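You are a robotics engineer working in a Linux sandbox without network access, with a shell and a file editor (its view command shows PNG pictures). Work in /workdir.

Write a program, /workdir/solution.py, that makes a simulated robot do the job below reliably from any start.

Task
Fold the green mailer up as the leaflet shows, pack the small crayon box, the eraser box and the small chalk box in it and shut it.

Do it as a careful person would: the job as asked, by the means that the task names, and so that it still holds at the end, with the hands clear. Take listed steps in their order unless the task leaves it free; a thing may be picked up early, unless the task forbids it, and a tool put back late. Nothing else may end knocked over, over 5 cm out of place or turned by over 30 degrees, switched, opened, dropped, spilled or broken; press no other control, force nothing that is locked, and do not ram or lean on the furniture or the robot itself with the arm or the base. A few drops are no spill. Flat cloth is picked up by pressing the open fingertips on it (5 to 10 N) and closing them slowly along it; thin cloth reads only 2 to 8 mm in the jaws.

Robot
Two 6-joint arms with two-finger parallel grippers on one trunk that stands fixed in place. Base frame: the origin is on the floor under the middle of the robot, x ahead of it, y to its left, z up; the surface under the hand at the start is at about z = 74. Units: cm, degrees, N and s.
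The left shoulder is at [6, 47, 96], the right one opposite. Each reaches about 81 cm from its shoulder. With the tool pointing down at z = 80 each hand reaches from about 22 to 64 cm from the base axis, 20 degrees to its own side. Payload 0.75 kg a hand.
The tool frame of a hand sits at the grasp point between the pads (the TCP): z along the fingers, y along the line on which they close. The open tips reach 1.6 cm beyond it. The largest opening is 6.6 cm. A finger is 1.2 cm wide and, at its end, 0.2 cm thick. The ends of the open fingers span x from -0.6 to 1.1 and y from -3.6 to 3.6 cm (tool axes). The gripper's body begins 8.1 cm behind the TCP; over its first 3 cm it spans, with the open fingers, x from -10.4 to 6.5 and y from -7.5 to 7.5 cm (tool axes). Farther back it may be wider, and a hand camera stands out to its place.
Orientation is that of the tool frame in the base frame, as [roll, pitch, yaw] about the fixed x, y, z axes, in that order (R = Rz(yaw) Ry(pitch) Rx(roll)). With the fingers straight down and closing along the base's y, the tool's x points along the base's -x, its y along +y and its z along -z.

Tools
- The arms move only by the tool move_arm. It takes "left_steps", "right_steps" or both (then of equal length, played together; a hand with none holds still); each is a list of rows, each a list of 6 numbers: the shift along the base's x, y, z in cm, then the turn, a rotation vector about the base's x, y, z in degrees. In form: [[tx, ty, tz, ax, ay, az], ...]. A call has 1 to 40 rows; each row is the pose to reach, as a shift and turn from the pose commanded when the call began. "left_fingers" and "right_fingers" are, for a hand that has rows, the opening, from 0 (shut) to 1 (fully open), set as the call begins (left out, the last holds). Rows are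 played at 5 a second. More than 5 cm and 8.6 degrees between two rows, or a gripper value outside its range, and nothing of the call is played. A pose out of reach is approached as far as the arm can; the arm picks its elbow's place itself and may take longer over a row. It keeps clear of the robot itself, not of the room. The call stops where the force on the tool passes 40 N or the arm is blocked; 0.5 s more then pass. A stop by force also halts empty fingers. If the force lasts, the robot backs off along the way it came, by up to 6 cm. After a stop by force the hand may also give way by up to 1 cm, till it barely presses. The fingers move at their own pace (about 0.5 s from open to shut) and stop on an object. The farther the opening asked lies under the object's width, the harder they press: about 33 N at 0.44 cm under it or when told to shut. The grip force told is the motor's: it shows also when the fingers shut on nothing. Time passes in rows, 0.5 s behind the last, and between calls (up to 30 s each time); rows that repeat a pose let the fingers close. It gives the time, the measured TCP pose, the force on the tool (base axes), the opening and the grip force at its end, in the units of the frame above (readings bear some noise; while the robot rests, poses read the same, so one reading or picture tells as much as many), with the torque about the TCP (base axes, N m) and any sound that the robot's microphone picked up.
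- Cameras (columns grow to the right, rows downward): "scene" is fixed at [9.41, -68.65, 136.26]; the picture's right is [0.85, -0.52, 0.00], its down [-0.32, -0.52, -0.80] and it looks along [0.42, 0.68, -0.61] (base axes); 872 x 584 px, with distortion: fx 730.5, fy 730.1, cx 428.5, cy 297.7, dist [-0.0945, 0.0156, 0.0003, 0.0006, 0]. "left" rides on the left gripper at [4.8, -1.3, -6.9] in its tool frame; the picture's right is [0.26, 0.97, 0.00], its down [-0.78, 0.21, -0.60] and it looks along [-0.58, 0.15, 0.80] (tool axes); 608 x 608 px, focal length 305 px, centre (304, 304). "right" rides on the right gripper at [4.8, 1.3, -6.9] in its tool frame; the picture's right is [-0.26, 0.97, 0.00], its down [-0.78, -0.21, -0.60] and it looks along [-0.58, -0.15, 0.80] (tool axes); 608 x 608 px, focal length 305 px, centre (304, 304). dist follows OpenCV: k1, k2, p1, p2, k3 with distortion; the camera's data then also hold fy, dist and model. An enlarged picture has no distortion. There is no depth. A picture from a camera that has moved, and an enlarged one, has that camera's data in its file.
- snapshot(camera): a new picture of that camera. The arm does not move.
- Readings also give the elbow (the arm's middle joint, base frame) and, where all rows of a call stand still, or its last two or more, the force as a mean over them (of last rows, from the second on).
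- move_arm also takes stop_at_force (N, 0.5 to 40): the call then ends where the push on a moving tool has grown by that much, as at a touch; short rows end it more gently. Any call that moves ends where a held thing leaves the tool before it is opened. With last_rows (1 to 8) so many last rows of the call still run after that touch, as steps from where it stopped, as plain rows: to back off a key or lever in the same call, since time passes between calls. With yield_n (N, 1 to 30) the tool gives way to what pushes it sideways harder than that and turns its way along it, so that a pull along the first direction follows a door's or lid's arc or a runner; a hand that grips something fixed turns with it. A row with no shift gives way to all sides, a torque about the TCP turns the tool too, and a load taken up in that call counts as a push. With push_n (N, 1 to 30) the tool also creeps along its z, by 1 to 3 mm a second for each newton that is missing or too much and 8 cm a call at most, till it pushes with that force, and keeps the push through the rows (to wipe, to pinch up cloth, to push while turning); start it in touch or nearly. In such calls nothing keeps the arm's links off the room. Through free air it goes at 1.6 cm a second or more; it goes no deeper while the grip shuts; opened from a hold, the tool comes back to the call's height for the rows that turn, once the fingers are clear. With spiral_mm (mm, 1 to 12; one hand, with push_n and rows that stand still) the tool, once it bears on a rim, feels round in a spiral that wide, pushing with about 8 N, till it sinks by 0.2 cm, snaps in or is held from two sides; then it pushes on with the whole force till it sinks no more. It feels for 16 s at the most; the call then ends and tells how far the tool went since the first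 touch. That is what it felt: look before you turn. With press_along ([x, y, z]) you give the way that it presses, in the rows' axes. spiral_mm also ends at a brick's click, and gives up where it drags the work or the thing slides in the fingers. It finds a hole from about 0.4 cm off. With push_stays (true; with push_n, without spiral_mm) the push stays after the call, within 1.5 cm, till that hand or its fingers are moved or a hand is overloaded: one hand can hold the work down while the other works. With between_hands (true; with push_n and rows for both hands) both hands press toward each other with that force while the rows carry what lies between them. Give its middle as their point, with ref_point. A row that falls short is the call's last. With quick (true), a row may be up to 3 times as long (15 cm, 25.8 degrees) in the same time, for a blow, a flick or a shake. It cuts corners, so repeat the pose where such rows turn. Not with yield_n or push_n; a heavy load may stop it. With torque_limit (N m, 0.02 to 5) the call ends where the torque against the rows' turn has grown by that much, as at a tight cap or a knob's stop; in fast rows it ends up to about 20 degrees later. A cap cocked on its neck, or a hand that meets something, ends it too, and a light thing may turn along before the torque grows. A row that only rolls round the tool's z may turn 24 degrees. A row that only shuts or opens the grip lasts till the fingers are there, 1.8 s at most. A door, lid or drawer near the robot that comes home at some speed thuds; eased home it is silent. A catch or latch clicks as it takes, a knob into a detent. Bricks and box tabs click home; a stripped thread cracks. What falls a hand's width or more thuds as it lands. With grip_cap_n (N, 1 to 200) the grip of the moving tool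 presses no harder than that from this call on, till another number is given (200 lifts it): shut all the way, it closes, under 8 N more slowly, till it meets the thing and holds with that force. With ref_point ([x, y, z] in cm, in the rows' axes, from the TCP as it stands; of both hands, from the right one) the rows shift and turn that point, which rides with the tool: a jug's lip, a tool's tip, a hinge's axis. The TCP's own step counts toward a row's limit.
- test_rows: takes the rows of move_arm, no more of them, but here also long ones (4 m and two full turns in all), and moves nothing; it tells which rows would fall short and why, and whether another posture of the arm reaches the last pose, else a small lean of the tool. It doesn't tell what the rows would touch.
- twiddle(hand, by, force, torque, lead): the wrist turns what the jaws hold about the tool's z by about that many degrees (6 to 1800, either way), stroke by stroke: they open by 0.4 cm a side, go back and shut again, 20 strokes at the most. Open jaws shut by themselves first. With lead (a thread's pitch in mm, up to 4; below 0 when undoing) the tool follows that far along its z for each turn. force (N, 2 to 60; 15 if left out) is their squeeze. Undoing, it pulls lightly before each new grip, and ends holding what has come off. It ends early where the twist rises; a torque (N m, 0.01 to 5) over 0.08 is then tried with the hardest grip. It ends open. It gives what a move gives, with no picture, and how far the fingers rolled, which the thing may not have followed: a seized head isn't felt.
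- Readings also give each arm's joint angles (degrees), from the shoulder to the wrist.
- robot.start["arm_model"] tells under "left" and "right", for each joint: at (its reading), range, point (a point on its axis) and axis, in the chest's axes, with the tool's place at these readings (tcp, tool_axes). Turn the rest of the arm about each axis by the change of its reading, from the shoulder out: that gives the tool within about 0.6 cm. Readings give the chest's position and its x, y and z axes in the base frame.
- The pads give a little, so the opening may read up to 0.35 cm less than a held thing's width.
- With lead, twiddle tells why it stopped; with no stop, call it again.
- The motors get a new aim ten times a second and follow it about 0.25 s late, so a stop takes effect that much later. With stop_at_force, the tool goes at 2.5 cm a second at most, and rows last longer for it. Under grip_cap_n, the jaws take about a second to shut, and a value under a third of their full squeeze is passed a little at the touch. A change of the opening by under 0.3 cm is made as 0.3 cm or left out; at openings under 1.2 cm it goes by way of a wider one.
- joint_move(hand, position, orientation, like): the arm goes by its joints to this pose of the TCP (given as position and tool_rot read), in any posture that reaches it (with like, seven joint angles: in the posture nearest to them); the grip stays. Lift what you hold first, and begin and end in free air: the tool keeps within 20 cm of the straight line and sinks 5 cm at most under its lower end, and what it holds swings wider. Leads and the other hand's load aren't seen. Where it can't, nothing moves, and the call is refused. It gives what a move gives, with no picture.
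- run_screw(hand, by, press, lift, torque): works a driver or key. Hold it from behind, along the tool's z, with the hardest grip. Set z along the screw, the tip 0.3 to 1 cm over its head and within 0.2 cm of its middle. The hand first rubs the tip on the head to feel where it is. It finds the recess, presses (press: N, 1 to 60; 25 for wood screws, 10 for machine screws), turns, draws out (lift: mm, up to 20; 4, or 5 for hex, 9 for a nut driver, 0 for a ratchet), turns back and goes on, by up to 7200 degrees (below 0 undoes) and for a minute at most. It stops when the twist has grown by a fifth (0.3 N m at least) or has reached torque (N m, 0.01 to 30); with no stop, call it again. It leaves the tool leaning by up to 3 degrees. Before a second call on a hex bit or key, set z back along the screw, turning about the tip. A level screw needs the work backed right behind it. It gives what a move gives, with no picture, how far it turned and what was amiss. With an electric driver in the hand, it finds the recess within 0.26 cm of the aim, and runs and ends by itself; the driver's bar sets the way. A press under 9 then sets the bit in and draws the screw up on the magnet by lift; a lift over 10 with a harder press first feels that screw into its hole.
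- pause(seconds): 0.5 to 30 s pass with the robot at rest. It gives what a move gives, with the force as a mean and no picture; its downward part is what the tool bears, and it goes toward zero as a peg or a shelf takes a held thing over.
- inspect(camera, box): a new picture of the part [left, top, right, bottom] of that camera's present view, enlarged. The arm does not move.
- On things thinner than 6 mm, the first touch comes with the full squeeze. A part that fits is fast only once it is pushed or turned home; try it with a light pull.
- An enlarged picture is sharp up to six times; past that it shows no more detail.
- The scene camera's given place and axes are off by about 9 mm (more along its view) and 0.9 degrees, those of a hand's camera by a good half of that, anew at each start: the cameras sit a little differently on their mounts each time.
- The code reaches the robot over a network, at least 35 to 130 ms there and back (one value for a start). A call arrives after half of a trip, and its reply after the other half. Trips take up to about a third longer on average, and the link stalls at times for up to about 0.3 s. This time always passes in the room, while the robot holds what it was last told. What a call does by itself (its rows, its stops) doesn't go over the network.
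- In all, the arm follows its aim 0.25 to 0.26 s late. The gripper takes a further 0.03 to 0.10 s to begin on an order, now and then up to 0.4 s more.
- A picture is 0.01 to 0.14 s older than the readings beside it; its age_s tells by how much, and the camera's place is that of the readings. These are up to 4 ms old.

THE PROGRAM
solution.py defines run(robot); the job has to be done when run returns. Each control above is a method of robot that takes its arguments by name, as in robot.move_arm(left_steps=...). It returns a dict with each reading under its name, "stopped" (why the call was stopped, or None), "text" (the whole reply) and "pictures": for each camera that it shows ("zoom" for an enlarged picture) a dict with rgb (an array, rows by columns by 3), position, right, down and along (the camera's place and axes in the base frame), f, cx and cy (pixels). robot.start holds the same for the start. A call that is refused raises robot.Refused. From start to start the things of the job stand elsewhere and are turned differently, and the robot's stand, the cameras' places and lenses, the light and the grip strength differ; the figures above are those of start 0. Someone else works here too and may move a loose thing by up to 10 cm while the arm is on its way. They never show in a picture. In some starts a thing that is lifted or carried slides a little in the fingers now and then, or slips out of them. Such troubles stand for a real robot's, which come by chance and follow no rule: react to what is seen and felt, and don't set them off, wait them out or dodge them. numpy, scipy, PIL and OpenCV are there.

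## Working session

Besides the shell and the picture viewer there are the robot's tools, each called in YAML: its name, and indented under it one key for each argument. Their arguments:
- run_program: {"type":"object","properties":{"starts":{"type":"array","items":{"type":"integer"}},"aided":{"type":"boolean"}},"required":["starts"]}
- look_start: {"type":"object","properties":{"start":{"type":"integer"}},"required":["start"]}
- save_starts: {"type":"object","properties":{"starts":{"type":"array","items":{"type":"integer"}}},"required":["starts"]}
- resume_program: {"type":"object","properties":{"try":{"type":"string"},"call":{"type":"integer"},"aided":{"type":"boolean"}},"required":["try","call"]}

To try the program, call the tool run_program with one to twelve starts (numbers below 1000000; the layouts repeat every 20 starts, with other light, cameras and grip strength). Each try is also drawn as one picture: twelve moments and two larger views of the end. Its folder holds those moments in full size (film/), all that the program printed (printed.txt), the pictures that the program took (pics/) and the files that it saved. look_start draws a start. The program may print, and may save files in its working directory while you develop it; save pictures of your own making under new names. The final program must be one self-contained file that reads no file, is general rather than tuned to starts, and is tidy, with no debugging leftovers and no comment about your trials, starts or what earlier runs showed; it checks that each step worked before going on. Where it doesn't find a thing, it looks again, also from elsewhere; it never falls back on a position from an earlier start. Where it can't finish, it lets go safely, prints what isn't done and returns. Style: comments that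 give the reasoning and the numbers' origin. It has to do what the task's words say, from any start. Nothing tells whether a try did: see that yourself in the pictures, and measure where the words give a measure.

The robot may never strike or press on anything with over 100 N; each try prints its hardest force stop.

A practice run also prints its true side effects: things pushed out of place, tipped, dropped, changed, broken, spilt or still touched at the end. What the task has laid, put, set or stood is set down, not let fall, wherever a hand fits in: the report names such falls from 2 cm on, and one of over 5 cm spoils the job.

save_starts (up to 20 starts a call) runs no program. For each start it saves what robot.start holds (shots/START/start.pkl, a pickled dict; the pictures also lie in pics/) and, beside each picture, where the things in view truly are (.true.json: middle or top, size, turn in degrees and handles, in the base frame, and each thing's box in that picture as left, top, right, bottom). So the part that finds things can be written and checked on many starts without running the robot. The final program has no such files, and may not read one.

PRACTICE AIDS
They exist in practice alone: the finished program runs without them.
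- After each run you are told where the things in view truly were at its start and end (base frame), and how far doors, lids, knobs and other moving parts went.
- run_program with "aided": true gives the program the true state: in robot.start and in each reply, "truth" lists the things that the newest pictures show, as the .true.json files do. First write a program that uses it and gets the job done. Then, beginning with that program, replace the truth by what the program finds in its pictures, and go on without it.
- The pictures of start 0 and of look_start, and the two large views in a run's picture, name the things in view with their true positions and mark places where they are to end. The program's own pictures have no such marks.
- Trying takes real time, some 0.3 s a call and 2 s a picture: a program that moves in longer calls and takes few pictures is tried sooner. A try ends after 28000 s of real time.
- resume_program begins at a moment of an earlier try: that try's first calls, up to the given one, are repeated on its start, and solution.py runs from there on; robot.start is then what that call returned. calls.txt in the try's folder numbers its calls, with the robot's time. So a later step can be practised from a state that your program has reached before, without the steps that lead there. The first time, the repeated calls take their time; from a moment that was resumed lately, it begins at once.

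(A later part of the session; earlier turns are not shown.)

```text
truly, parts that move: green mailer left front ear turns from 90 (shut) to 0 (open) degrees: -0 at the start, -12.7 to 149.8 on the way, 89.4 at the end; green mailer left inner wall turns from 90 (shut) to 0 (open) degrees: -0 at the start, -0 to 110.1 on the way, 85.7 at the end; green mailer left wall top turns from 90 (shut) to 0 (open) degrees: -0 at the start, -0.2 to 99.5 on the way, 93.6 at the end; green mailer front wall turns from 90 (shut) to 0 (open) degrees: 0 at the start, 0 to 142.6 on the way, 89.1 at the end; green mailer left outer wall turns from 90 (shut) to 0 (open) degrees: -0 at the start, -0 to 90.5 on the way, 89.5 at the end; green mailer back wall turns from 90 (shut) to 0 (open) degrees: -0 at the start, -0.1 to 138.5 on the way, 91.3 at the end; green mailer left back ear turns from 90 (shut) to 0 (open) degrees: 0 at the start, -1.2 to 132.2 on the way, 89.4 at the end; green mailer right outer wall turns from 90 (shut) to 0 (open) degrees: -0 at the start, -0 to 90.5 on the way, 89.5 at the end
Trouble at 'pack the eraser box': the eraser box is not where it was
Trouble at 'pack the eraser box': the eraser box had to be slid away from its neighbour

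start 223: the program ran to its end; ended at 1050 s after 548 calls; force stops 0; side effects: none; picture: runs/109_start223/film.png
truly, at the start (base frame, cm): green mailer middle [37.0, -20.0, 74.1], turned -102.0 degrees; small crayon box middle [51.8, 23.3, 75.2], turned -27.0 degrees; green mailer inside top [37.3, -20.1, 74.3], turned -102.0 degrees; eraser box middle [47.4, 15.9, 75.2], turned -27.0 degrees; small chalk box middle [43.4, 9.0, 75.2], turned -27.0 degrees; green mailer left front ear middle [31.5, -7.4, 74.1], turned to -0.0 degrees (shut 90.0, open 0.0); green mailer front wall middle [29.1, -18.4, 74.1], turned to 0.0 degrees (shut 90.0, open 0.0); green mailer left outer wall middle [39.4, -8.0, 74.1], turned to -0.0 degrees (shut 90.0, open 0.0); green mailer left wall top middle [40.0, -4.9, 74.1], turned to -0.0 degrees (shut 90.0, open 0.0); green mailer left inner wall middle [40.7, -1.8, 74.1], turned to -0.0 degrees (shut 90.0, open 0.0); green mailer left back ear middle [46.9, -10.6, 74.1], turned to 0.0 degrees (shut 90.0, open 0.0); green mailer back wall middle [44.9, -21.6, 74.1], turned to -0.0 degrees (shut 90.0, open 0.0); green mailer right front ear middle [27.0, -29.5, 74.1], turned to -0.0 degrees (shut 90.0, open 0.0); green mailer right outer wall middle [34.5, -32.0, 74.1], turned to -0.0 degrees (shut 90.0, open 0.0); green mailer right back ear middle [42.5, -32.6, 74.1], turned to 0.0 degrees (shut 90.0, open 0.0); green mailer left lid wing middle [54.7, -13.1, 74.1], turned to 0.0 degrees (shut 90.0, open 0.0)
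truly, at the end (base frame, cm): green mailer right wall top middle [36.1, -18.9, 79.9], turned to 93.4 degrees (shut 90.0, open 0.0); green mailer left wall top middle [30.5, -1.7, 79.9], turned to 93.7 degrees (shut 90.0, open 0.0); green mailer right outer wall middle [36.2, -19.2, 77.1], turned to 89.5 degrees (shut 90.0, open 0.0); green mailer left outer wall middle [30.4, -1.4, 77.1], turned to 89.5 degrees (shut 90.0, open 0.0); green mailer right inner wall middle [36.0, -18.5, 77.1], turned to 85.8 degrees (shut 90.0, open 0.0); green mailer right lid wing middle [35.9, -17.9, 77.6], turned to 95.8 degrees (shut 90.0, open 0.0); green mailer left inner wall middle [30.7, -2.1, 77.1], turned to 85.5 degrees (shut 90.0, open 0.0); green mailer left lid wing middle [30.9, -2.6, 77.6], turned to 92.6 degrees (shut 90.0, open 0.0); green mailer lid middle [33.4, -10.3, 79.7], turned to 91.5 degrees (shut 90.0, open 0.0); green mailer front wall middle [28.4, -11.9, 77.0], turned to 89.3 degrees (shut 90.0, open 0.0); green mailer back wall middle [38.2, -8.7, 77.1], turned to 91.2 degrees (shut 90.0, open 0.0); supply tray middle [47.4, 16.0, 74.5], turned -30.0 degrees; day cup middle [51.0, -62.4, 75.5], turned -90.0 degrees; day cup middle [58.0, -60.3, 75.5], turned -90.0 degrees; mailer leaflet middle [76.8, -23.3, 87.3], turned -95.0 degrees; timer battery middle [66.0, -61.7, 76.9], turned -90.0 degrees
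truly, parts that move: green mailer left front ear turns from 90 (shut) to 0 (open) degrees: -0 at the start, -13.4 to 149.9 on the way, 89.4 at the end; green mailer front wall turns from 90 (shut) to 0 (open) degrees: 0 at the start, 0 to 142.9 on the way, 89.3 at the end; green mailer left outer wall turns from 90 (shut) to 0 (open) degrees: -0 at the start, -0 to 90.5 on the way, 89.5 at the end; green mailer left wall top turns from 90 (shut) to 0 (open) degrees: -0 at the start, -0 to 99.5 on the way, 93.7 at the end; green mailer left inner wall turns from 90 (shut) to 0 (open) degrees: -0 at the start, -0 to 110.5 on the way, 85.5 at the end; green mailer left back ear turns from 90 (shut) to 0 (open) degrees: 0 at the start, -1.1 to 132.9 on the way, 89.4 at the end; green mailer back wall turns from 90 (shut) to 0 (open) degrees: -0 at the start, -0.1 to 139.3 on the way, 91.2 at the end; green mailer right front ear turns from 90 (shut) to 0 (open) degrees: -0 at the start, -13.4 to 150.2 on the way, 89.4 at the end
Trouble at 'pack the chalk box': stopped in row 5 (left hand): the held thing left the tool; the commanded pose is now the measured one

start 225: the program ran to its end; ended at 1043 s after 548 calls; force stops 0; side effects: none; picture: runs/109_start225/film.png
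truly, at the start (base frame, cm): green mailer middle [39.0, -13.7, 74.1], turned -60.0 degrees; small crayon box middle [53.8, 33.5, 75.2], turned -33.0 degrees; green mailer inside top [39.3, -13.5, 74.3], turned -60.0 degrees; eraser box middle [48.7, 26.5, 75.2], turned -33.0 degrees; small chalk box middle [44.0, 20.1, 75.2], turned -33.0 degrees; supply tray middle [48.7, 26.5, 74.5], turned -36.0 degrees; green mailer left inner wall middle [29.5, 2.4, 74.1], turned to -0.0 degrees (shut 90.0, open 0.0); green mailer left lid wing middle [47.5, 3.3, 74.1], turned to 0.0 degrees (shut 90.0, open 0.0); green mailer left front ear middle [26.5, -8.0, 74.1], turned to -0.0 degrees (shut 90.0, open 0.0); green mailer left back ear middle [40.1, 0.0, 74.1], turned to 0.0 degrees (shut 90.0, open 0.0); green mailer left outer wall middle [32.8, -3.1, 74.1], turned to -0.0 degrees (shut 90.0, open 0.0); green mailer left wall top middle [31.1, -0.3, 74.1], turned to -0.0 degrees (shut 90.0, open 0.0); green mailer front wall middle [32.0, -17.8, 74.1], turned to 0.0 degrees (shut 90.0, open 0.0); green mailer back wall middle [45.9, -9.6, 74.1], turned to -0.0 degrees (shut 90.0, open 0.0); green mailer lid middle [52.7, -5.6, 74.1], turned to -0.0 degrees (shut 90.0, open 0.0); green mailer right front ear middle [37.8, -27.4, 74.1], turned to -0.0 degrees (shut 90.0, open 0.0)
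truly, at the end (base frame, cm): green mailer middle [34.5, -10.2, 74.1], turned -73.0 degrees; green mailer left wall top middle [31.9, -1.5, 79.9], turned to 93.8 degrees (shut 90.0, open 0.0); green mailer right wall top middle [37.1, -18.8, 79.9], turned to 93.2 degrees (shut 90.0, open 0.0); green mailer left outer wall middle [31.8, -1.2, 77.1], turned to 89.5 degrees (shut 90.0, open 0.0); green mailer right outer wall middle [37.2, -19.1, 77.1], turned to 89.5 degrees (shut 90.0, open 0.0); green mailer left inner wall middle [32.0, -1.9, 77.1], turned to 85.5 degrees (shut 90.0, open 0.0); green mailer right inner wall middle [37.0, -18.4, 77.1], turned to 86.1 degrees (shut 90.0, open 0.0); green mailer right lid wing middle [37.0, -17.9, 77.6], turned to 91.0 degrees (shut 90.0, open 0.0); green mailer left front ear middle [29.1, -2.4, 76.9], turned to 89.4 degrees (shut 90.0, open 0.0); green mailer right front ear middle [34.3, -19.6, 76.9], turned to 89.4 degrees (shut 90.0, open 0.0); green mailer left lid wing middle [32.3, -2.5, 77.6], turned to 96.6 degrees (shut 90.0, open 0.0); green mailer lid middle [34.6, -10.1, 79.7], turned to 91.5 degrees (shut 90.0, open 0.0); green mailer back wall middle [39.4, -8.7, 77.1], turned to 91.2 degrees (shut 90.0, open 0.0); green mailer tuck flap middle [29.8, -11.6, 76.9], turned to 88.1 degrees (shut 90.0, open 0.0); green mailer front wall middle [29.6, -11.7, 77.0], turned to 89.2 degrees (shut 90.0, open 0.0); day cup middle [46.0, -52.4, 75.5], turned -90.0 degrees
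truly, parts that move: green mailer left inner wall turns from 90 (shut) to 0 (open) degrees: -0 at the start, -0.1 to 110.7 on the way, 85.5 at the end; green mailer left lid wing turns from 90 (shut) to 0 (open) degrees: 0 at the start, 0 to 165 on the way, 96.6 at the end; green mailer left front ear turns from 90 (shut) to 0 (open) degrees: -0 at the start, -13.2 to 150 on the way, 89.4 at the end; green mailer left back ear turns from 90 (shut) to 0 (open) degrees: 0 at the start, -1.1 to 134 on the way, 89.4 at the end; green mailer left outer wall turns from 90 (shut) to 0 (open) degrees: -0 at the start, -0 to 90.5 on the way, 89.5 at the end; green mailer left wall top turns from 90 (shut) to 0 (open) degrees: -0 at the start, -0 to 99.5 on the way, 93.8 at the end; green mailer front wall turns from 90 (shut) to 0 (open) degrees: 0 at the start, 0 to 142.8 on the way, 89.2 at the end; green mailer back wall turns from 90 (shut) to 0 (open) degrees: -0 at the start, -0.1 to 139.3 on the way, 91.2 at the end
Trouble at 'pack the eraser box': the eraser box is not where it was
Trouble at 'pack the eraser box': the eraser box had to be slid away from its neighbour

start 226: the program ran to its end; ended at 960 s after 487 calls; force stops 0; side effects: none; picture: runs/109_start226/film.png
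truly, at the start (base frame, cm): green mailer middle [33.3, -18.8, 74.1], turned -76.0 degrees; small crayon box middle [49.5, 14.7, 75.2], turned -75.0 degrees; green mailer inside top [33.7, -18.7, 74.3], turned -76.0 degrees; eraser box middle [41.0, 13.0, 75.2], turned -75.0 degrees; small chalk box middle [33.2, 11.4, 75.2], turned -75.0 degrees; supply tray middle [41.0, 13.0, 74.5], turned -78.0 degrees; green mailer left outer wall middle [30.3, -6.9, 74.1], turned to -0.0 degrees (shut 90.0, open 0.0); green mailer back wall middle [41.1, -16.8, 74.1], turned to -0.0 degrees (shut 90.0, open 0.0); green mailer front wall middle [25.5, -20.7, 74.1], turned to 0.0 degrees (shut 90.0, open 0.0); green mailer left back ear middle [38.2, -5.9, 74.1], turned to 0.0 degrees (shut 90.0, open 0.0); green mailer left front ear middle [22.9, -9.8, 74.1], turned to -0.0 degrees (shut 90.0, open 0.0); green mailer left wall top middle [29.5, -3.8, 74.1], turned to -0.0 degrees (shut 90.0, open 0.0); green mailer left inner wall middle [28.7, -0.7, 74.1], turned to -0.0 degrees (shut 90.0, open 0.0); green mailer lid middle [48.7, -14.9, 74.1], turned to -0.0 degrees (shut 90.0, open 0.0); green mailer right outer wall middle [36.3, -30.7, 74.1], turned to -0.0 degrees (shut 90.0, open 0.0); green mailer left lid wing middle [46.3, -4.9, 74.1], turned to 0.0 degrees (shut 90.0, open 0.0)
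truly, at the end (base frame, cm): green mailer middle [33.7, -10.3, 74.1], turned -72.0 degrees; green mailer right wall top middle [36.5, -18.9, 79.9], turned to 93.4 degrees (shut 90.0, open 0.0); green mailer left wall top middle [30.9, -1.7, 79.9], turned to 93.8 degrees (shut 90.0, open 0.0); green mailer right outer wall middle [36.6, -19.2, 77.1], turned to 89.5 degrees (shut 90.0, open 0.0); green mailer left outer wall middle [30.8, -1.4, 77.1], turned to 89.5 degrees (shut 90.0, open 0.0); green mailer right lid wing middle [36.4, -18.1, 77.6], turned to 89.5 degrees (shut 90.0, open 0.0); green mailer right inner wall middle [36.4, -18.5, 77.1], turned to 85.8 degrees (shut 90.0, open 0.0); green mailer right front ear middle [33.7, -19.8, 76.9], turned to 89.4 degrees (shut 90.0, open 0.0); green mailer left inner wall middle [31.0, -2.1, 77.1], turned to 85.5 degrees (shut 90.0, open 0.0); green mailer left front ear middle [28.1, -2.7, 76.9], turned to 89.4 degrees (shut 90.0, open 0.0); green mailer left lid wing middle [31.3, -2.6, 77.6], turned to 93.3 degrees (shut 90.0, open 0.0); supply tray middle [41.0, 13.0, 74.5], turned -78.0 degrees; green mailer lid middle [33.7, -10.3, 79.7], turned to 91.3 degrees (shut 90.0, open 0.0); green mailer back wall middle [38.5, -8.7, 77.1], turned to 91.3 degrees (shut 90.0, open 0.0); green mailer tuck flap middle [29.1, -11.8, 76.9], turned to 88.2 degrees (shut 90.0, open 0.0); green mailer front wall middle [28.8, -11.9, 77.0], turned to 89.1 degrees (shut 90.0, open 0.0)
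truly, parts that move: green mailer left outer wall turns from 90 (shut) to 0 (open) degrees: -0 at the start, -0.1 to 90.5 on the way, 89.5 at the end; green mailer back wall turns from 90 (shut) to 0 (open) degrees: -0 at the start, -0 to 138.7 on the way, 91.3 at the end; green mailer front wall turns from 90 (shut) to 0 (open) degrees: 0 at the start, 0 to 143.1 on the way, 89.1 at the end; green mailer left back ear turns from 90 (shut) to 0 (open) degrees: 0 at the start, -1.1 to 132 on the way, 89.4 at the end; green mailer left front ear turns from 90 (shut) to 0 (open) degrees: -0 at the start, -13.9 to 151.6 on the way, 89.4 at the end; green mailer left wall top turns from 90 (shut) to 0 (open) degrees: -0 at the start, -0 to 99.5 on the way, 93.8 at the end; green mailer left inner wall turns from 90 (shut) to 0 (open) degrees: -0 at the start, -0 to 110.2 on the way, 85.5 at the end; green mailer lid turns from 90 (shut) to 0 (open) degrees: -0 at the start, -2.9 to 91.4 on the way, 91.3 at the end

start 228: the program ran to its end; ended at 1054 s after 534 calls; force stops 0; side effects: none; picture: runs/109_start228/film.png
truly, at the start (base frame, cm): green mailer middle [35.6, -13.8, 74.1], turned -86.0 degrees; small crayon box middle [48.5, 30.7, 75.2], turned -59.0 degrees; green mailer inside top [36.0, -13.8, 74.3], turned -86.0 degrees; eraser box middle [40.9, 26.8, 75.2], turned -59.0 degrees; small chalk box middle [33.8, 23.1, 75.2], turned -59.0 degrees; green mailer front wall middle [27.6, -14.4, 74.1], turned to 0.0 degrees (shut 90.0, open 0.0); green mailer left outer wall middle [34.6, -1.6, 74.1], turned to -0.0 degrees (shut 90.0, open 0.0); green mailer left front ear middle [26.8, -3.2, 74.1], turned to -0.0 degrees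 (shut 90.0, open 0.0); green mailer back wall middle [43.6, -13.2, 74.1], turned to -0.0 degrees (shut 90.0, open 0.0); green mailer left wall top middle [34.4, 1.6, 74.1], turned to -0.0 degrees (shut 90.0, open 0.0); green mailer left back ear middle [42.6, -2.0, 74.1], turned to 0.0 degrees (shut 90.0, open 0.0); green mailer left inner wall middle [34.1, 4.8, 74.1], turned to -0.0 degrees (shut 90.0, open 0.0); green mailer right outer wall middle [36.5, -26.0, 74.1], turned to -0.0 degrees (shut 90.0, open 0.0); green mailer right front ear middle [28.5, -25.6, 74.1], turned to -0.0 degrees (shut 90.0, open 0.0); green mailer right back ear middle [44.3, -24.4, 74.1], turned to 0.0 degrees (shut 90.0, open 0.0); green mailer lid middle [51.5, -12.6, 74.1], turned to -0.0 degrees (shut 90.0, open 0.0)
truly, at the end (base frame, cm): green mailer middle [33.5, -10.8, 74.1], turned -72.0 degrees; green mailer right wall top middle [36.3, -19.4, 79.9], turned to 93.4 degrees (shut 90.0, open 0.0); green mailer left wall top middle [30.7, -2.2, 79.9], turned to 93.8 degrees (shut 90.0, open 0.0); green mailer right outer wall middle [36.4, -19.7, 77.1], turned to 89.5 degrees (shut 90.0, open 0.0); green mailer left outer wall middle [30.6, -1.9, 77.1], turned to 89.5 degrees (shut 90.0, open 0.0); green mailer right inner wall middle [36.1, -19.0, 77.1], turned to 85.9 degrees (shut 90.0, open 0.0); green mailer right lid wing middle [36.1, -18.5, 77.6], turned to 92.0 degrees (shut 90.0, open 0.0); green mailer left inner wall middle [30.8, -2.6, 77.1], turned to 85.4 degrees (shut 90.0, open 0.0); green mailer left front ear middle [27.9, -3.1, 76.9], turned to 89.4 degrees (shut 90.0, open 0.0); green mailer left lid wing middle [31.1, -3.1, 77.6], turned to 94.0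 degrees (shut 90.0, open 0.0); green mailer lid middle [33.5, -10.8, 79.7], turned to 91.3 degrees (shut 90.0, open 0.0); green mailer tuck flap middle [28.8, -12.3, 76.9], turned to 88.2 degrees (shut 90.0, open 0.0); green mailer front wall middle [28.5, -12.4, 77.0], turned to 89.1 degrees (shut 90.0, open 0.0); green mailer back wall middle [38.3, -9.2, 77.1], turned to 91.3 degrees (shut 90.0, open 0.0); day cup middle [46.0, -52.4, 75.5], turned -90.0 degrees; supply tray middle [40.9, 26.8, 74.5], turned -62.0 degrees
truly, parts that move: green mailer front wall turns from 90 (shut) to 0 (open) degrees: 0 at the start, 0 to 142.5 on the way, 89.1 at the end; green mailer left outer wall turns from 90 (shut) to 0 (open) degrees: -0 at the start, -0 to 90.5 on the way, 89.5 at the end; green mailer left front ear turns from 90 (shut) to 0 (open) degrees: -0 at the start, -12.6 to 153.1 on the way, 89.4 at the end; green mailer back wall turns from 90 (shut) to 0 (open) degrees: -0 at the start, -0 to 138.5 on the way, 91.3 at the end; green mailer left wall top turns from 90 (shut) to 0 (open) degrees: -0 at the start, -0 to 99.5 on the way, 93.8 at the end; green mailer left back ear turns from 90 (shut) to 0 (open) degrees: 0 at the start, -1.2 to 133.9 on the way, 89.4 at the end; green mailer left inner wall turns from 90 (shut) to 0 (open) degrees: -0 at the start, -0.1 to 110 on the way, 85.4 at the end; green mailer right outer wall turns from 90 (shut) to 0 (open) degrees: -0 at the start, -0 to 90.4 on the way, 89.5 at the end

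start 229: the program ran to its end; ended at 901 s after 511 calls; force stops 0; side effects: km erasers was dropped, not set down; eraser box was let fall 7 cm into its place; picture: runs/109_start229/film.png
truly, at the start (base frame, cm): green mailer middle [41.2, -10.6, 74.1], turned -123.0 degrees; small crayon box middle [38.6, 18.7, 75.2], turned 101.0 degrees; green mailer inside top [41.6, -10.8, 74.3], turned -123.0 degrees; eraser box middle [47.1, 19.9, 75.2], turned 101.0 degrees; small chalk box middle [55.0, 20.9, 75.2], turned 101.0 degrees; green mailer right front ear middle [28.4, -15.6, 74.1], turned to -0.0 degrees (shut 90.0, open 0.0); green mailer front wall middle [34.5, -6.1, 74.1], turned to 0.0 degrees (shut 90.0, open 0.0); green mailer right outer wall middle [34.5, -20.8, 74.1], turned to -0.0 degrees (shut 90.0, open 0.0); supply tray middle [47.1, 19.9, 74.5], turned 98.0 degrees; green mailer right wall top middle [32.7, -23.5, 74.1], turned to -0.0 degrees (shut 90.0, open 0.0); green mailer right inner wall middle [31.0, -26.1, 74.1], turned to -0.0 degrees (shut 90.0, open 0.0); green mailer right back ear middle [41.6, -24.3, 74.1], turned to 0.0 degrees (shut 90.0, open 0.0); green mailer back wall middle [48.0, -15.0, 74.1], turned to -0.0 degrees (shut 90.0, open 0.0); green mailer left front ear middle [40.8, 3.2, 74.1], turned to -0.0 degrees (shut 90.0, open 0.0); green mailer left outer wall middle [48.0, -0.3, 74.1], turned to -0.0 degrees (shut 90.0, open 0.0); green mailer right lid wing middle [48.9, -28.0, 74.1], turned to 0.0 degrees (shut 90.0, open 0.0)
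truly, at the end (base frame, cm): green mailer middle [33.2, -9.6, 74.1], turned -108.0 degrees; small crayon box middle [38.6, 18.7, 75.2], turned 101.0 degrees; green mailer inside top [33.6, -9.7, 74.3], turned -108.0 degrees; eraser box middle [33.4, -5.7, 75.1], turned 168.0 degrees; small chalk box middle [55.0, 20.9, 75.2], turned 101.0 degrees; green mailer right lid wing middle [34.8, -20.9, 85.0], turned to 0.2 degrees (shut 90.0, open 0.0); green mailer tuck flap middle [37.7, -11.1, 92.5], turned to 0.0 degrees (shut 90.0, open 0.0); green mailer left lid wing middle [41.1, -1.3, 85.0], turned to 0.5 degrees (shut 90.0, open 0.0); green mailer right wall top middle [30.5, -18.2, 79.9], turned to 93.8 degrees (shut 90.0, open 0.0); green mailer lid middle [37.9, -11.1, 84.9], turned to 1.2 degrees (shut 90.0, open 0.0); green mailer right back ear middle [33.2, -19.1, 76.9], turned to 89.4 degrees (shut 90.0, open 0.0); green mailer right outer wall middle [30.4, -18.5, 77.1], turned to 89.5 degrees (shut 90.0, open 0.0); green mailer right inner wall middle [30.6, -17.8, 77.1], turned to 85.5 degrees (shut 90.0, open 0.0); green mailer right front ear middle [27.7, -17.3, 76.9], turned to 89.4 degrees (shut 90.0, open 0.0); green mailer left wall top middle [36.0, -1.0, 79.9], turned to 93.8 degrees (shut 90.0, open 0.0); green mailer back wall middle [38.1, -11.2, 77.1], turned to 90.5 degrees (shut 90.0, open 0.0)
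truly, parts that move: green mailer right front ear turns from 90 (shut) to 0 (open) degrees: -0 at the start, -13.1 to 149 on the way, 89.4 at the end; green mailer front wall turns from 90 (shut) to 0 (open) degrees: 0 at the start, 0 to 142.7 on the way, 89.7 at the end; green mailer right outer wall turns from 90 (shut) to 0 (open) degrees: -0 at the start, -0 to 90.4 on the way, 89.5 at the end; green mailer right wall top turns from 90 (shut) to 0 (open) degrees: -0 at the start, -0 to 96.5 on the way, 93.8 at the end; green mailer right inner wall turns from 90 (shut) to 0 (open) degrees: -0 at the start, -0 to 109.6 on the way, 85.5 at the end; green mailer right back ear turns from 90 (shut) to 0 (open) degrees: 0 at the start, -21.8 to 134.5 on the way, 89.4 at the end; green mailer back wall turns from 90 (shut) to 0 (open) degrees: -0 at the start, -0.1 to 139.5 on the way, 90.5 at the end; green mailer left front ear turns from 90 (shut) to 0 (open) degrees: -0 at the start, -13.1 to 151.7 on the way, 89.4 at the end
Trouble at 'pack the eraser box': stopped in row 8 (left hand): the held thing left the tool; the commanded pose is now the measured one
Trouble at 'pack the eraser box': a box lies out of reach
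Trouble at 'pack the eraser box': a box lies out of reach
Trouble at 'pack the eraser box': a box lies out of reach
Trouble at 'pack the eraser box': a box lies out of reach
Trouble at 'pack the eraser box': a box lies out of reach
Not done: pack the eraser box; pack the chalk box; pack the crayon box; leave the wings room beside the boxes; fold the left wing in; fold the right wing in; fold the tuck; shut the lid

start 230: the program ran to its end; ended at 1017 s after 496 calls; force stops 0; side effects: none; picture: runs/109_start230/film.png
truly, at the start (base frame, cm): green mailer middle [29.8, -20.5, 74.1], turned -75.0 degrees; small crayon box middle [41.5, 9.4, 75.2], turned -133.0 degrees; green mailer inside top [30.2, -20.4, 74.3], turned -75.0 degrees; eraser box middle [35.6, 15.6, 75.2], turned -133.0 degrees; small chalk box middle [30.1, 21.4, 75.2], turned -133.0 degrees; supply tray middle [35.6, 15.6, 74.5], turned -136.0 degrees; green mailer left inner wall middle [25.2, -2.5, 74.1], turned to -0.0 degrees (shut 90.0, open 0.0); green mailer left wall top middle [26.0, -5.5, 74.1], turned to -0.0 degrees (shut 90.0, open 0.0); green mailer left back ear middle [34.7, -7.7, 74.1], turned to 0.0 degrees (shut 90.0, open 0.0); green mailer left lid wing middle [42.7, -6.5, 74.1], turned to 0.0 degrees (shut 90.0, open 0.0); green mailer left outer wall middle [26.8, -8.7, 74.1], turned to -0.0 degrees (shut 90.0, open 0.0); green mailer back wall middle [37.7, -18.5, 74.1], turned to -0.0 degrees (shut 90.0, open 0.0); green mailer lid middle [45.3, -16.5, 74.1], turned to -0.0 degrees (shut 90.0, open 0.0); green mailer left front ear middle [19.4, -11.6, 74.1], turned to -0.0 degrees (shut 90.0, open 0.0); green mailer front wall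 middle [22.1, -22.5, 74.1], turned to 0.0 degrees (shut 90.0, open 0.0); green mailer right back ear middle [40.3, -29.4, 74.1], turned to 0.0 degrees (shut 90.0, open 0.0)
truly, at the end (base frame, cm): green mailer left wall top middle [30.4, -2.1, 79.9], turned to 93.7 degrees (shut 90.0, open 0.0); green mailer right wall top middle [36.4, -19.1, 79.9], turned to 93.6 degrees (shut 90.0, open 0.0); green mailer left outer wall middle [30.3, -1.7, 77.1], turned to 89.5 degrees (shut 90.0, open 0.0); green mailer right outer wall middle [36.5, -19.4, 77.1], turned to 89.5 degrees (shut 90.0, open 0.0); green mailer left inner wall middle [30.5, -2.4, 77.1], turned to 85.6 degrees (shut 90.0, open 0.0); green mailer left lid wing middle [30.8, -2.8, 77.6], turned to 91.4 degrees (shut 90.0, open 0.0); green mailer right inner wall middle [36.2, -18.7, 77.1], turned to 85.7 degrees (shut 90.0, open 0.0); green mailer right front ear middle [33.6, -20.0, 76.9], turned to 89.4 degrees (shut 90.0, open 0.0); green mailer right lid wing middle [36.1, -18.1, 77.6], turned to 95.8 degrees (shut 90.0, open 0.0); supply tray middle [35.6, 15.6, 74.5], turned -136.0 degrees; green mailer lid middle [33.4, -10.6, 79.7], turned to 91.4 degrees (shut 90.0, open 0.0); green mailer back wall middle [38.2, -8.9, 77.1], turned to 91.3 degrees (shut 90.0, open 0.0); green mailer front wall middle [28.5, -12.3, 77.0], turned to 89.2 degrees (shut 90.0, open 0.0); mailer leaflet middle [70.0, -26.8, 87.3], turned -100.0 degrees; day cup middle [48.0, -60.3, 75.5], turned -90.0 degrees; day cup middle [41.0, -62.4, 75.5], turned -90.0 degrees
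truly, parts that move: green mailer left inner wall turns from 90 (shut) to 0 (open) degrees: -0 at the start, -0.1 to 110.1 on the way, 85.6 at the end; green mailer left wall top turns from 90 (shut) to 0 (open) degrees: -0 at the start, -0 to 99.5 on the way, 93.7 at the end; green mailer left back ear turns from 90 (shut) to 0 (open) degrees: 0 at the start, -1.2 to 133.2 on the way, 89.4 at the end; green mailer left lid wing turns from 90 (shut) to 0 (open) degrees: 0 at the start, 0 to 157 on the way, 91.4 at the end; green mailer left outer wall turns from 90 (shut) to 0 (open) degrees: -0 at the start, -0 to 90.5 on the way, 89.5 at the end; green mailer back wall turns from 90 (shut) to 0 (open) degrees: -0 at the start, -0.1 to 138.7 on the way, 91.3 at the end; green mailer lid turns from 90 (shut) to 0 (open) degrees: -0 at the start, -3.1 to 91.4 on the way, 91.4 at the end; green mailer left front ear turns from 90 (shut) to 0 (open) degrees: -0 at the start, -14.4 to 152.8 on the way, 89.4 at the end

start 232: the program ran to its end; ended at 1051 s after 552 calls; force stops 0; side effects: none; picture: runs/109_start232/film.png
truly, at the start (base frame, cm): green mailer middle [31.9, -16.0, 74.1], turned -134.0 degrees; small crayon box middle [36.7, 21.9, 75.2], turned 74.0 degrees; green mailer inside top [32.2, -16.2, 74.3], turned -134.0 degrees; eraser box middle [44.9, 19.1, 75.2], turned 74.0 degrees; small chalk box middle [52.4, 16.4, 75.2], turned 74.0 degrees; green mailer front wall middle [26.1, -10.4, 74.1], turned to 0.0 degrees (shut 90.0, open 0.0); green mailer left outer wall middle [40.3, -7.1, 74.1], turned to -0.0 degrees (shut 90.0, open 0.0); green mailer left front ear middle [33.9, -2.4, 74.1], turned to -0.0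 degrees (shut 90.0, open 0.0); green mailer back wall middle [37.7, -21.5, 74.1], turned to -0.0 degrees (shut 90.0, open 0.0); green mailer left wall top middle [42.6, -4.8, 74.1], turned to -0.0 degrees (shut 90.0, open 0.0); green mailer left back ear middle [45.4, -13.3, 74.1], turned to 0.0 degrees (shut 90.0, open 0.0); green mailer left inner wall middle [44.7, -2.5, 74.1], turned to -0.0 degrees (shut 90.0, open 0.0); supply tray middle [44.9, 19.1, 74.5], turned 71.0 degrees; green mailer right outer wall middle [23.4, -24.8, 74.1], turned to -0.0 degrees (shut 90.0, open 0.0); green mailer right back ear middle [29.8, -29.6, 74.1], turned to 0.0 degrees (shut 90.0, open 0.0); green mailer lid middle [43.4, -27.0, 74.1], turned to -0.0 degrees (shut 90.0, open 0.0)
truly, at the end (base frame, cm): green mailer middle [33.7, -10.4, 74.1], turned -72.0 degrees; green mailer right wall top middle [36.5, -19.0, 79.9], turned to 93.7 degrees (shut 90.0, open 0.0); green mailer left wall top middle [30.9, -1.8, 79.9], turned to 93.8 degrees (shut 90.0, open 0.0); green mailer right outer wall middle [36.6, -19.3, 77.1], turned to 89.5 degrees (shut 90.0, open 0.0); green mailer right inner wall middle [36.4, -18.6, 77.1], turned to 85.5 degrees (shut 90.0, open 0.0); green mailer left outer wall middle [30.8, -1.5, 77.1], turned to 89.5 degrees (shut 90.0, open 0.0); green mailer right lid wing middle [36.3, -18.1, 77.6], turned to 92.4 degrees (shut 90.0, open 0.0); green mailer right front ear middle [33.7, -19.9, 76.9], turned to 89.4 degrees (shut 90.0, open 0.0); green mailer left lid wing middle [31.2, -2.6, 77.6], turned to 90.6 degrees (shut 90.0, open 0.0); green mailer left inner wall middle [31.0, -2.2, 77.1], turned to 85.5 degrees (shut 90.0, open 0.0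); green mailer left front ear middle [28.1, -2.7, 76.9], turned to 89.4 degrees (shut 90.0, open 0.0); green mailer lid middle [33.7, -10.4, 79.7], turned to 91.3 degrees (shut 90.0, open 0.0); green mailer tuck flap middle [29.0, -11.9, 76.9], turned to 88.2 degrees (shut 90.0, open 0.0); green mailer back wall middle [38.5, -8.8, 77.1], turned to 91.3 degrees (shut 90.0, open 0.0); green mailer front wall middle [28.7, -12.0, 77.0], turned to 89.1 degrees (shut 90.0, open 0.0); supply tray middle [44.9, 19.1, 74.5], turned 71.0 degrees
truly, parts that move: green mailer front wall turns from 90 (shut) to 0 (open) degrees: 0 at the start, 0 to 142.6 on the way, 89.1 at the end; green mailer left outer wall turns from 90 (shut) to 0 (open) degrees: -0 at the start, -0 to 90.5 on the way, 89.5 at the end; green mailer left front ear turns from 90 (shut) to 0 (open) degrees: -0 at the start, -12.8 to 152.1 on the way, 89.4 at the end; green mailer back wall turns from 90 (shut) to 0 (open) degrees: -0 at the start, -0.1 to 139.3 on the way, 91.3 at the end; green mailer left wall top turns from 90 (shut) to 0 (open) degrees: -0 at the start, -0.2 to 99.5 on the way, 93.8 at the end; green mailer left back ear turns from 90 (shut) to 0 (open) degrees: 0 at the start, -1.1 to 132.9 on the way, 89.4 at the end; green mailer left inner wall turns from 90 (shut) to 0 (open) degrees: -0 at the start, -0 to 109.8 on the way, 85.5 at the end; green mailer right outer wall turns from 90 (shut) to 0 (open) degrees: -0 at the start, -0.1 to 90.4 on the way, 89.5 at the end

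start 233: the program ran to its end; ended at 1194 s after 635 calls; force stops 4, the hardest at 42 N; side effects: none; picture: runs/109_start233/film.png
truly, at the start (base frame, cm): green mailer middle [31.6, -14.7, 74.1], turned -111.0 degrees; small crayon box middle [39.5, 16.8, 75.2], turned 119.0 degrees; green mailer inside top [32.0, -14.9, 74.3], turned -111.0 degrees; eraser box middle [47.3, 20.6, 75.2], turned 119.0 degrees; small chalk box middle [54.5, 24.1, 75.2], turned 119.0 degrees; green mailer left front ear middle [28.2, -1.4, 74.1], turned to -0.0 degrees (shut 90.0, open 0.0); green mailer front wall middle [24.1, -11.9, 74.1], turned to 0.0 degrees (shut 90.0, open 0.0); green mailer left outer wall middle [36.0, -3.3, 74.1], turned to -0.0 degrees (shut 90.0, open 0.0); green mailer left inner wall middle [38.2, 2.7, 74.1], turned to -0.0 degrees (shut 90.0, open 0.0); green mailer left wall top middle [37.1, -0.2, 74.1], turned to -0.0 degrees (shut 90.0, open 0.0); supply tray middle [47.3, 20.6, 74.5], turned 116.0 degrees; green mailer left back ear middle [43.0, -7.0, 74.1], turned to 0.0 degrees (shut 90.0, open 0.0); green mailer back wall middle [39.2, -17.6, 74.1], turned to -0.0 degrees (shut 90.0, open 0.0); green mailer right front ear middle [20.2, -22.4, 74.1], turned to -0.0 degrees (shut 90.0, open 0.0); green mailer right outer wall middle [27.3, -26.2, 74.1], turned to -0.0 degrees (shut 90.0, open 0.0); green mailer right wall top middle [26.1, -29.2, 74.1], turned to -0.0 degrees (shut 90.0, open 0.0)
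truly, at the end (base frame, cm): green mailer middle [33.3, -11.0, 74.1], turned -73.0 degrees; green mailer right wall top middle [36.0, -19.6, 79.9], turned to 93.4 degrees (shut 90.0, open 0.0); green mailer left wall top middle [30.6, -2.4, 79.9], turned to 94.0 degrees (shut 90.0, open 0.0); green mailer right outer wall middle [36.1, -19.9, 77.1], turned to 89.5 degrees (shut 90.0, open 0.0); green mailer left outer wall middle [30.5, -2.1, 77.1], turned to 89.5 degrees (shut 90.0, open 0.0); green mailer right inner wall middle [35.9, -19.2, 77.1], turned to 85.9 degrees (shut 90.0, open 0.0); green mailer right front ear middle [33.2, -20.5, 76.9], turned to 89.4 degrees (shut 90.0, open 0.0); green mailer right lid wing middle [35.8, -18.6, 77.6], turned to 94.2 degrees (shut 90.0, open 0.0); green mailer left inner wall middle [30.7, -2.8, 77.1], turned to 85.3 degrees (shut 90.0, open 0.0); green mailer left lid wing middle [31.0, -3.2, 77.6], turned to 92.9 degrees (shut 90.0, open 0.0); green mailer lid middle [33.3, -11.0, 79.7], turned to 91.3 degrees (shut 90.0, open 0.0); green mailer tuck flap middle [28.7, -12.5, 76.9], turned to 88.2 degrees (shut 90.0, open 0.0); green mailer front wall middle [28.4, -12.6, 77.0], turned to 89.1 degrees (shut 90.0, open 0.0); green mailer back wall middle [38.2, -9.5, 77.1], turned to 91.3 degrees (shut 90.0, open 0.0); supply tray middle [47.3, 20.6, 74.5], turned 116.0 degrees; day cup middle [46.0, -57.4, 75.5], turned -90.0 degrees
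truly, parts that move: green mailer left front ear turns from 90 (shut) to 0 (open) degrees: -0 at the start, -11 to 154.6 on the way, 89.4 at the end; green mailer front wall turns from 90 (shut) to 0 (open) degrees: 0 at the start, 0 to 141.7 on the way, 89.1 at the end; green mailer left outer wall turns from 90 (shut) to 0 (open) degrees: -0 at the start, -0 to 90.6 on the way, 89.5 at the end; green mailer left inner wall turns from 90 (shut) to 0 (open) degrees: -0 at the start, -1.4 to 111.4 on the way, 85.3 at the end; green mailer left wall top turns from 90 (shut) to 0 (open) degrees: -0 at the start, -0 to 103.7 on the way, 94 at the end; green mailer left back ear turns from 90 (shut) to 0 (open) degrees: 0 at the start, -1.2 to 133.1 on the way, 89.4 at the end; green mailer back wall turns from 90 (shut) to 0 (open) degrees: -0 at the start, -0.1 to 138.1 on the way, 91.3 at the end; green mailer right front ear turns from 90 (shut) to 0 (open) degrees: -0 at the start, -11 to 149.2 on the way, 89.4 at the end
Trouble at 'roll the left side wall': stopped in row 6 (left hand): the force on the tool passed its limit at 40 N (the readings are from after the stop); the commanded pose is now the measured one
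Trouble at 'roll the left side wall': stopped in row 2 (left hand): the force on the tool passed its limit at 42 N (the readings are from after the stop); the commanded pose is now the measured one
Trouble at 'roll the left side wall': stopped in row 15 (left hand): the force on the tool passed its limit at 40 N (the readings are from after the stop); the commanded pose is now the measured one
Trouble at 'roll the left side wall': stopped in row 15 (left hand): the force on the tool passed its limit at 40 N (the readings are from after the stop); the commanded pose is now the measured one

start 239: the program ran to its end; ended at 1055 s after 571 calls; force stops 0; side effects: none; picture: runs/109_start239/film.png
truly, at the start (base frame, cm): green mailer middle [39.3, -16.8, 74.1], turned 45.0 degrees; small crayon box middle [35.0, 14.8, 75.2], turned 126.0 degrees; green mailer inside top [39.0, -16.6, 74.3], turned 45.0 degrees; eraser box middle [42.2, 19.5, 75.2], turned 126.0 degrees; small chalk box middle [48.9, 23.9, 75.2], turned 126.0 degrees; supply tray middle [42.2, 19.5, 74.5], turned 123.0 degrees; green mailer lid middle [28.0, -5.6, 74.1], turned to -0.0 degrees (shut 90.0, open 0.0); green mailer back wall middle [33.6, -11.1, 74.1], turned to -0.0 degrees (shut 90.0, open 0.0); green mailer left lid wing middle [20.7, -12.8, 74.1], turned to 0.0 degrees (shut 90.0, open 0.0); green mailer left back ear middle [25.8, -19.2, 74.1], turned to 0.0 degrees (shut 90.0, open 0.0); green mailer tuck flap middle [22.7, -0.2, 74.1], turned to -0.0 degrees (shut 90.0, open 0.0); green mailer right lid wing middle [35.3, 1.8, 74.1], turned to 0.0 degrees (shut 90.0, open 0.0); green mailer left outer wall middle [30.6, -25.5, 74.1], turned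 to -0.0 degrees (shut 90.0, open 0.0); green mailer right back ear middle [41.7, -3.3, 74.1], turned to 0.0 degrees (shut 90.0, open 0.0); green mailer left wall top middle [28.3, -27.8, 74.1], turned to -0.0 degrees (shut 90.0, open 0.0); green mailer left inner wall middle [26.1, -30.0, 74.1], turned to -0.0 degrees (shut 90.0, open 0.0)
truly, at the end (base frame, cm): green mailer left wall top middle [30.7, -2.2, 79.9], turned to 93.9 degrees (shut 90.0, open 0.0); green mailer right wall top middle [36.1, -19.4, 79.9], turned to 93.8 degrees (shut 90.0, open 0.0); green mailer left outer wall middle [30.6, -1.9, 77.1], turned to 89.5 degrees (shut 90.0, open 0.0); green mailer right outer wall middle [36.2, -19.7, 77.1], turned to 89.5 degrees (shut 90.0, open 0.0); green mailer left inner wall middle [30.8, -2.6, 77.1], turned to 85.4 degrees (shut 90.0, open 0.0); green mailer right inner wall middle [36.0, -19.0, 77.1], turned to 85.5 degrees (shut 90.0, open 0.0); green mailer left front ear middle [27.9, -3.1, 76.9], turned to 89.4 degrees (shut 90.0, open 0.0); green mailer right lid wing middle [35.9, -18.4, 77.6], turned to 94.7 degrees (shut 90.0, open 0.0); green mailer left lid wing middle [31.1, -3.2, 77.6], turned to 96.6 degrees (shut 90.0, open 0.0); green mailer lid middle [33.4, -10.8, 79.7], turned to 91.4 degrees (shut 90.0, open 0.0); supply tray middle [42.2, 19.5, 74.5], turned 123.0 degrees; green mailer back wall middle [38.2, -9.3, 77.1], turned to 91.2 degrees (shut 90.0, open 0.0); green mailer tuck flap middle [28.7, -12.3, 76.9], turned to 88.1 degrees (shut 90.0, open 0.0); green mailer front wall middle [28.4, -12.4, 77.0], turned to 89.2 degrees (shut 90.0, open 0.0); day cup middle [46.0, -57.4, 75.5], turned -90.0 degrees; day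 cup middle [53.0, -55.3, 75.5], turned -90.0 degrees
truly, parts that move: green mailer lid turns from 90 (shut) to 0 (open) degrees: -0 at the start, -2 to 91.5 on the way, 91.4 at the end; green mailer back wall turns from 90 (shut) to 0 (open) degrees: -0 at the start, -0.1 to 138.3 on the way, 91.2 at the end; green mailer left lid wing turns from 90 (shut) to 0 (open) degrees: 0 at the start, -0.1 to 164.8 on the way, 96.6 at the end; green mailer left back ear turns from 90 (shut) to 0 (open) degrees: 0 at the start, -1.2 to 135.2 on the way, 89.4 at the end; green mailer tuck flap turns from 90 (shut) to 0 (open) degrees: -0 at the start, -7.1 to 116 on the way, 88.1 at the end; green mailer right lid wing turns from 90 (shut) to 0 (open) degrees: 0 at the start, 0 to 164.1 on the way, 94.7 at the end; green mailer left outer wall turns from 90 (shut) to 0 (open) degrees: -0 at the start, -0 to 90.5 on the way, 89.5 at the end; green mailer right back ear turns from 90 (shut) to 0 (open) degrees: 0 at the start, -21.2 to 136.9 on the way, 89.4 at the end
```

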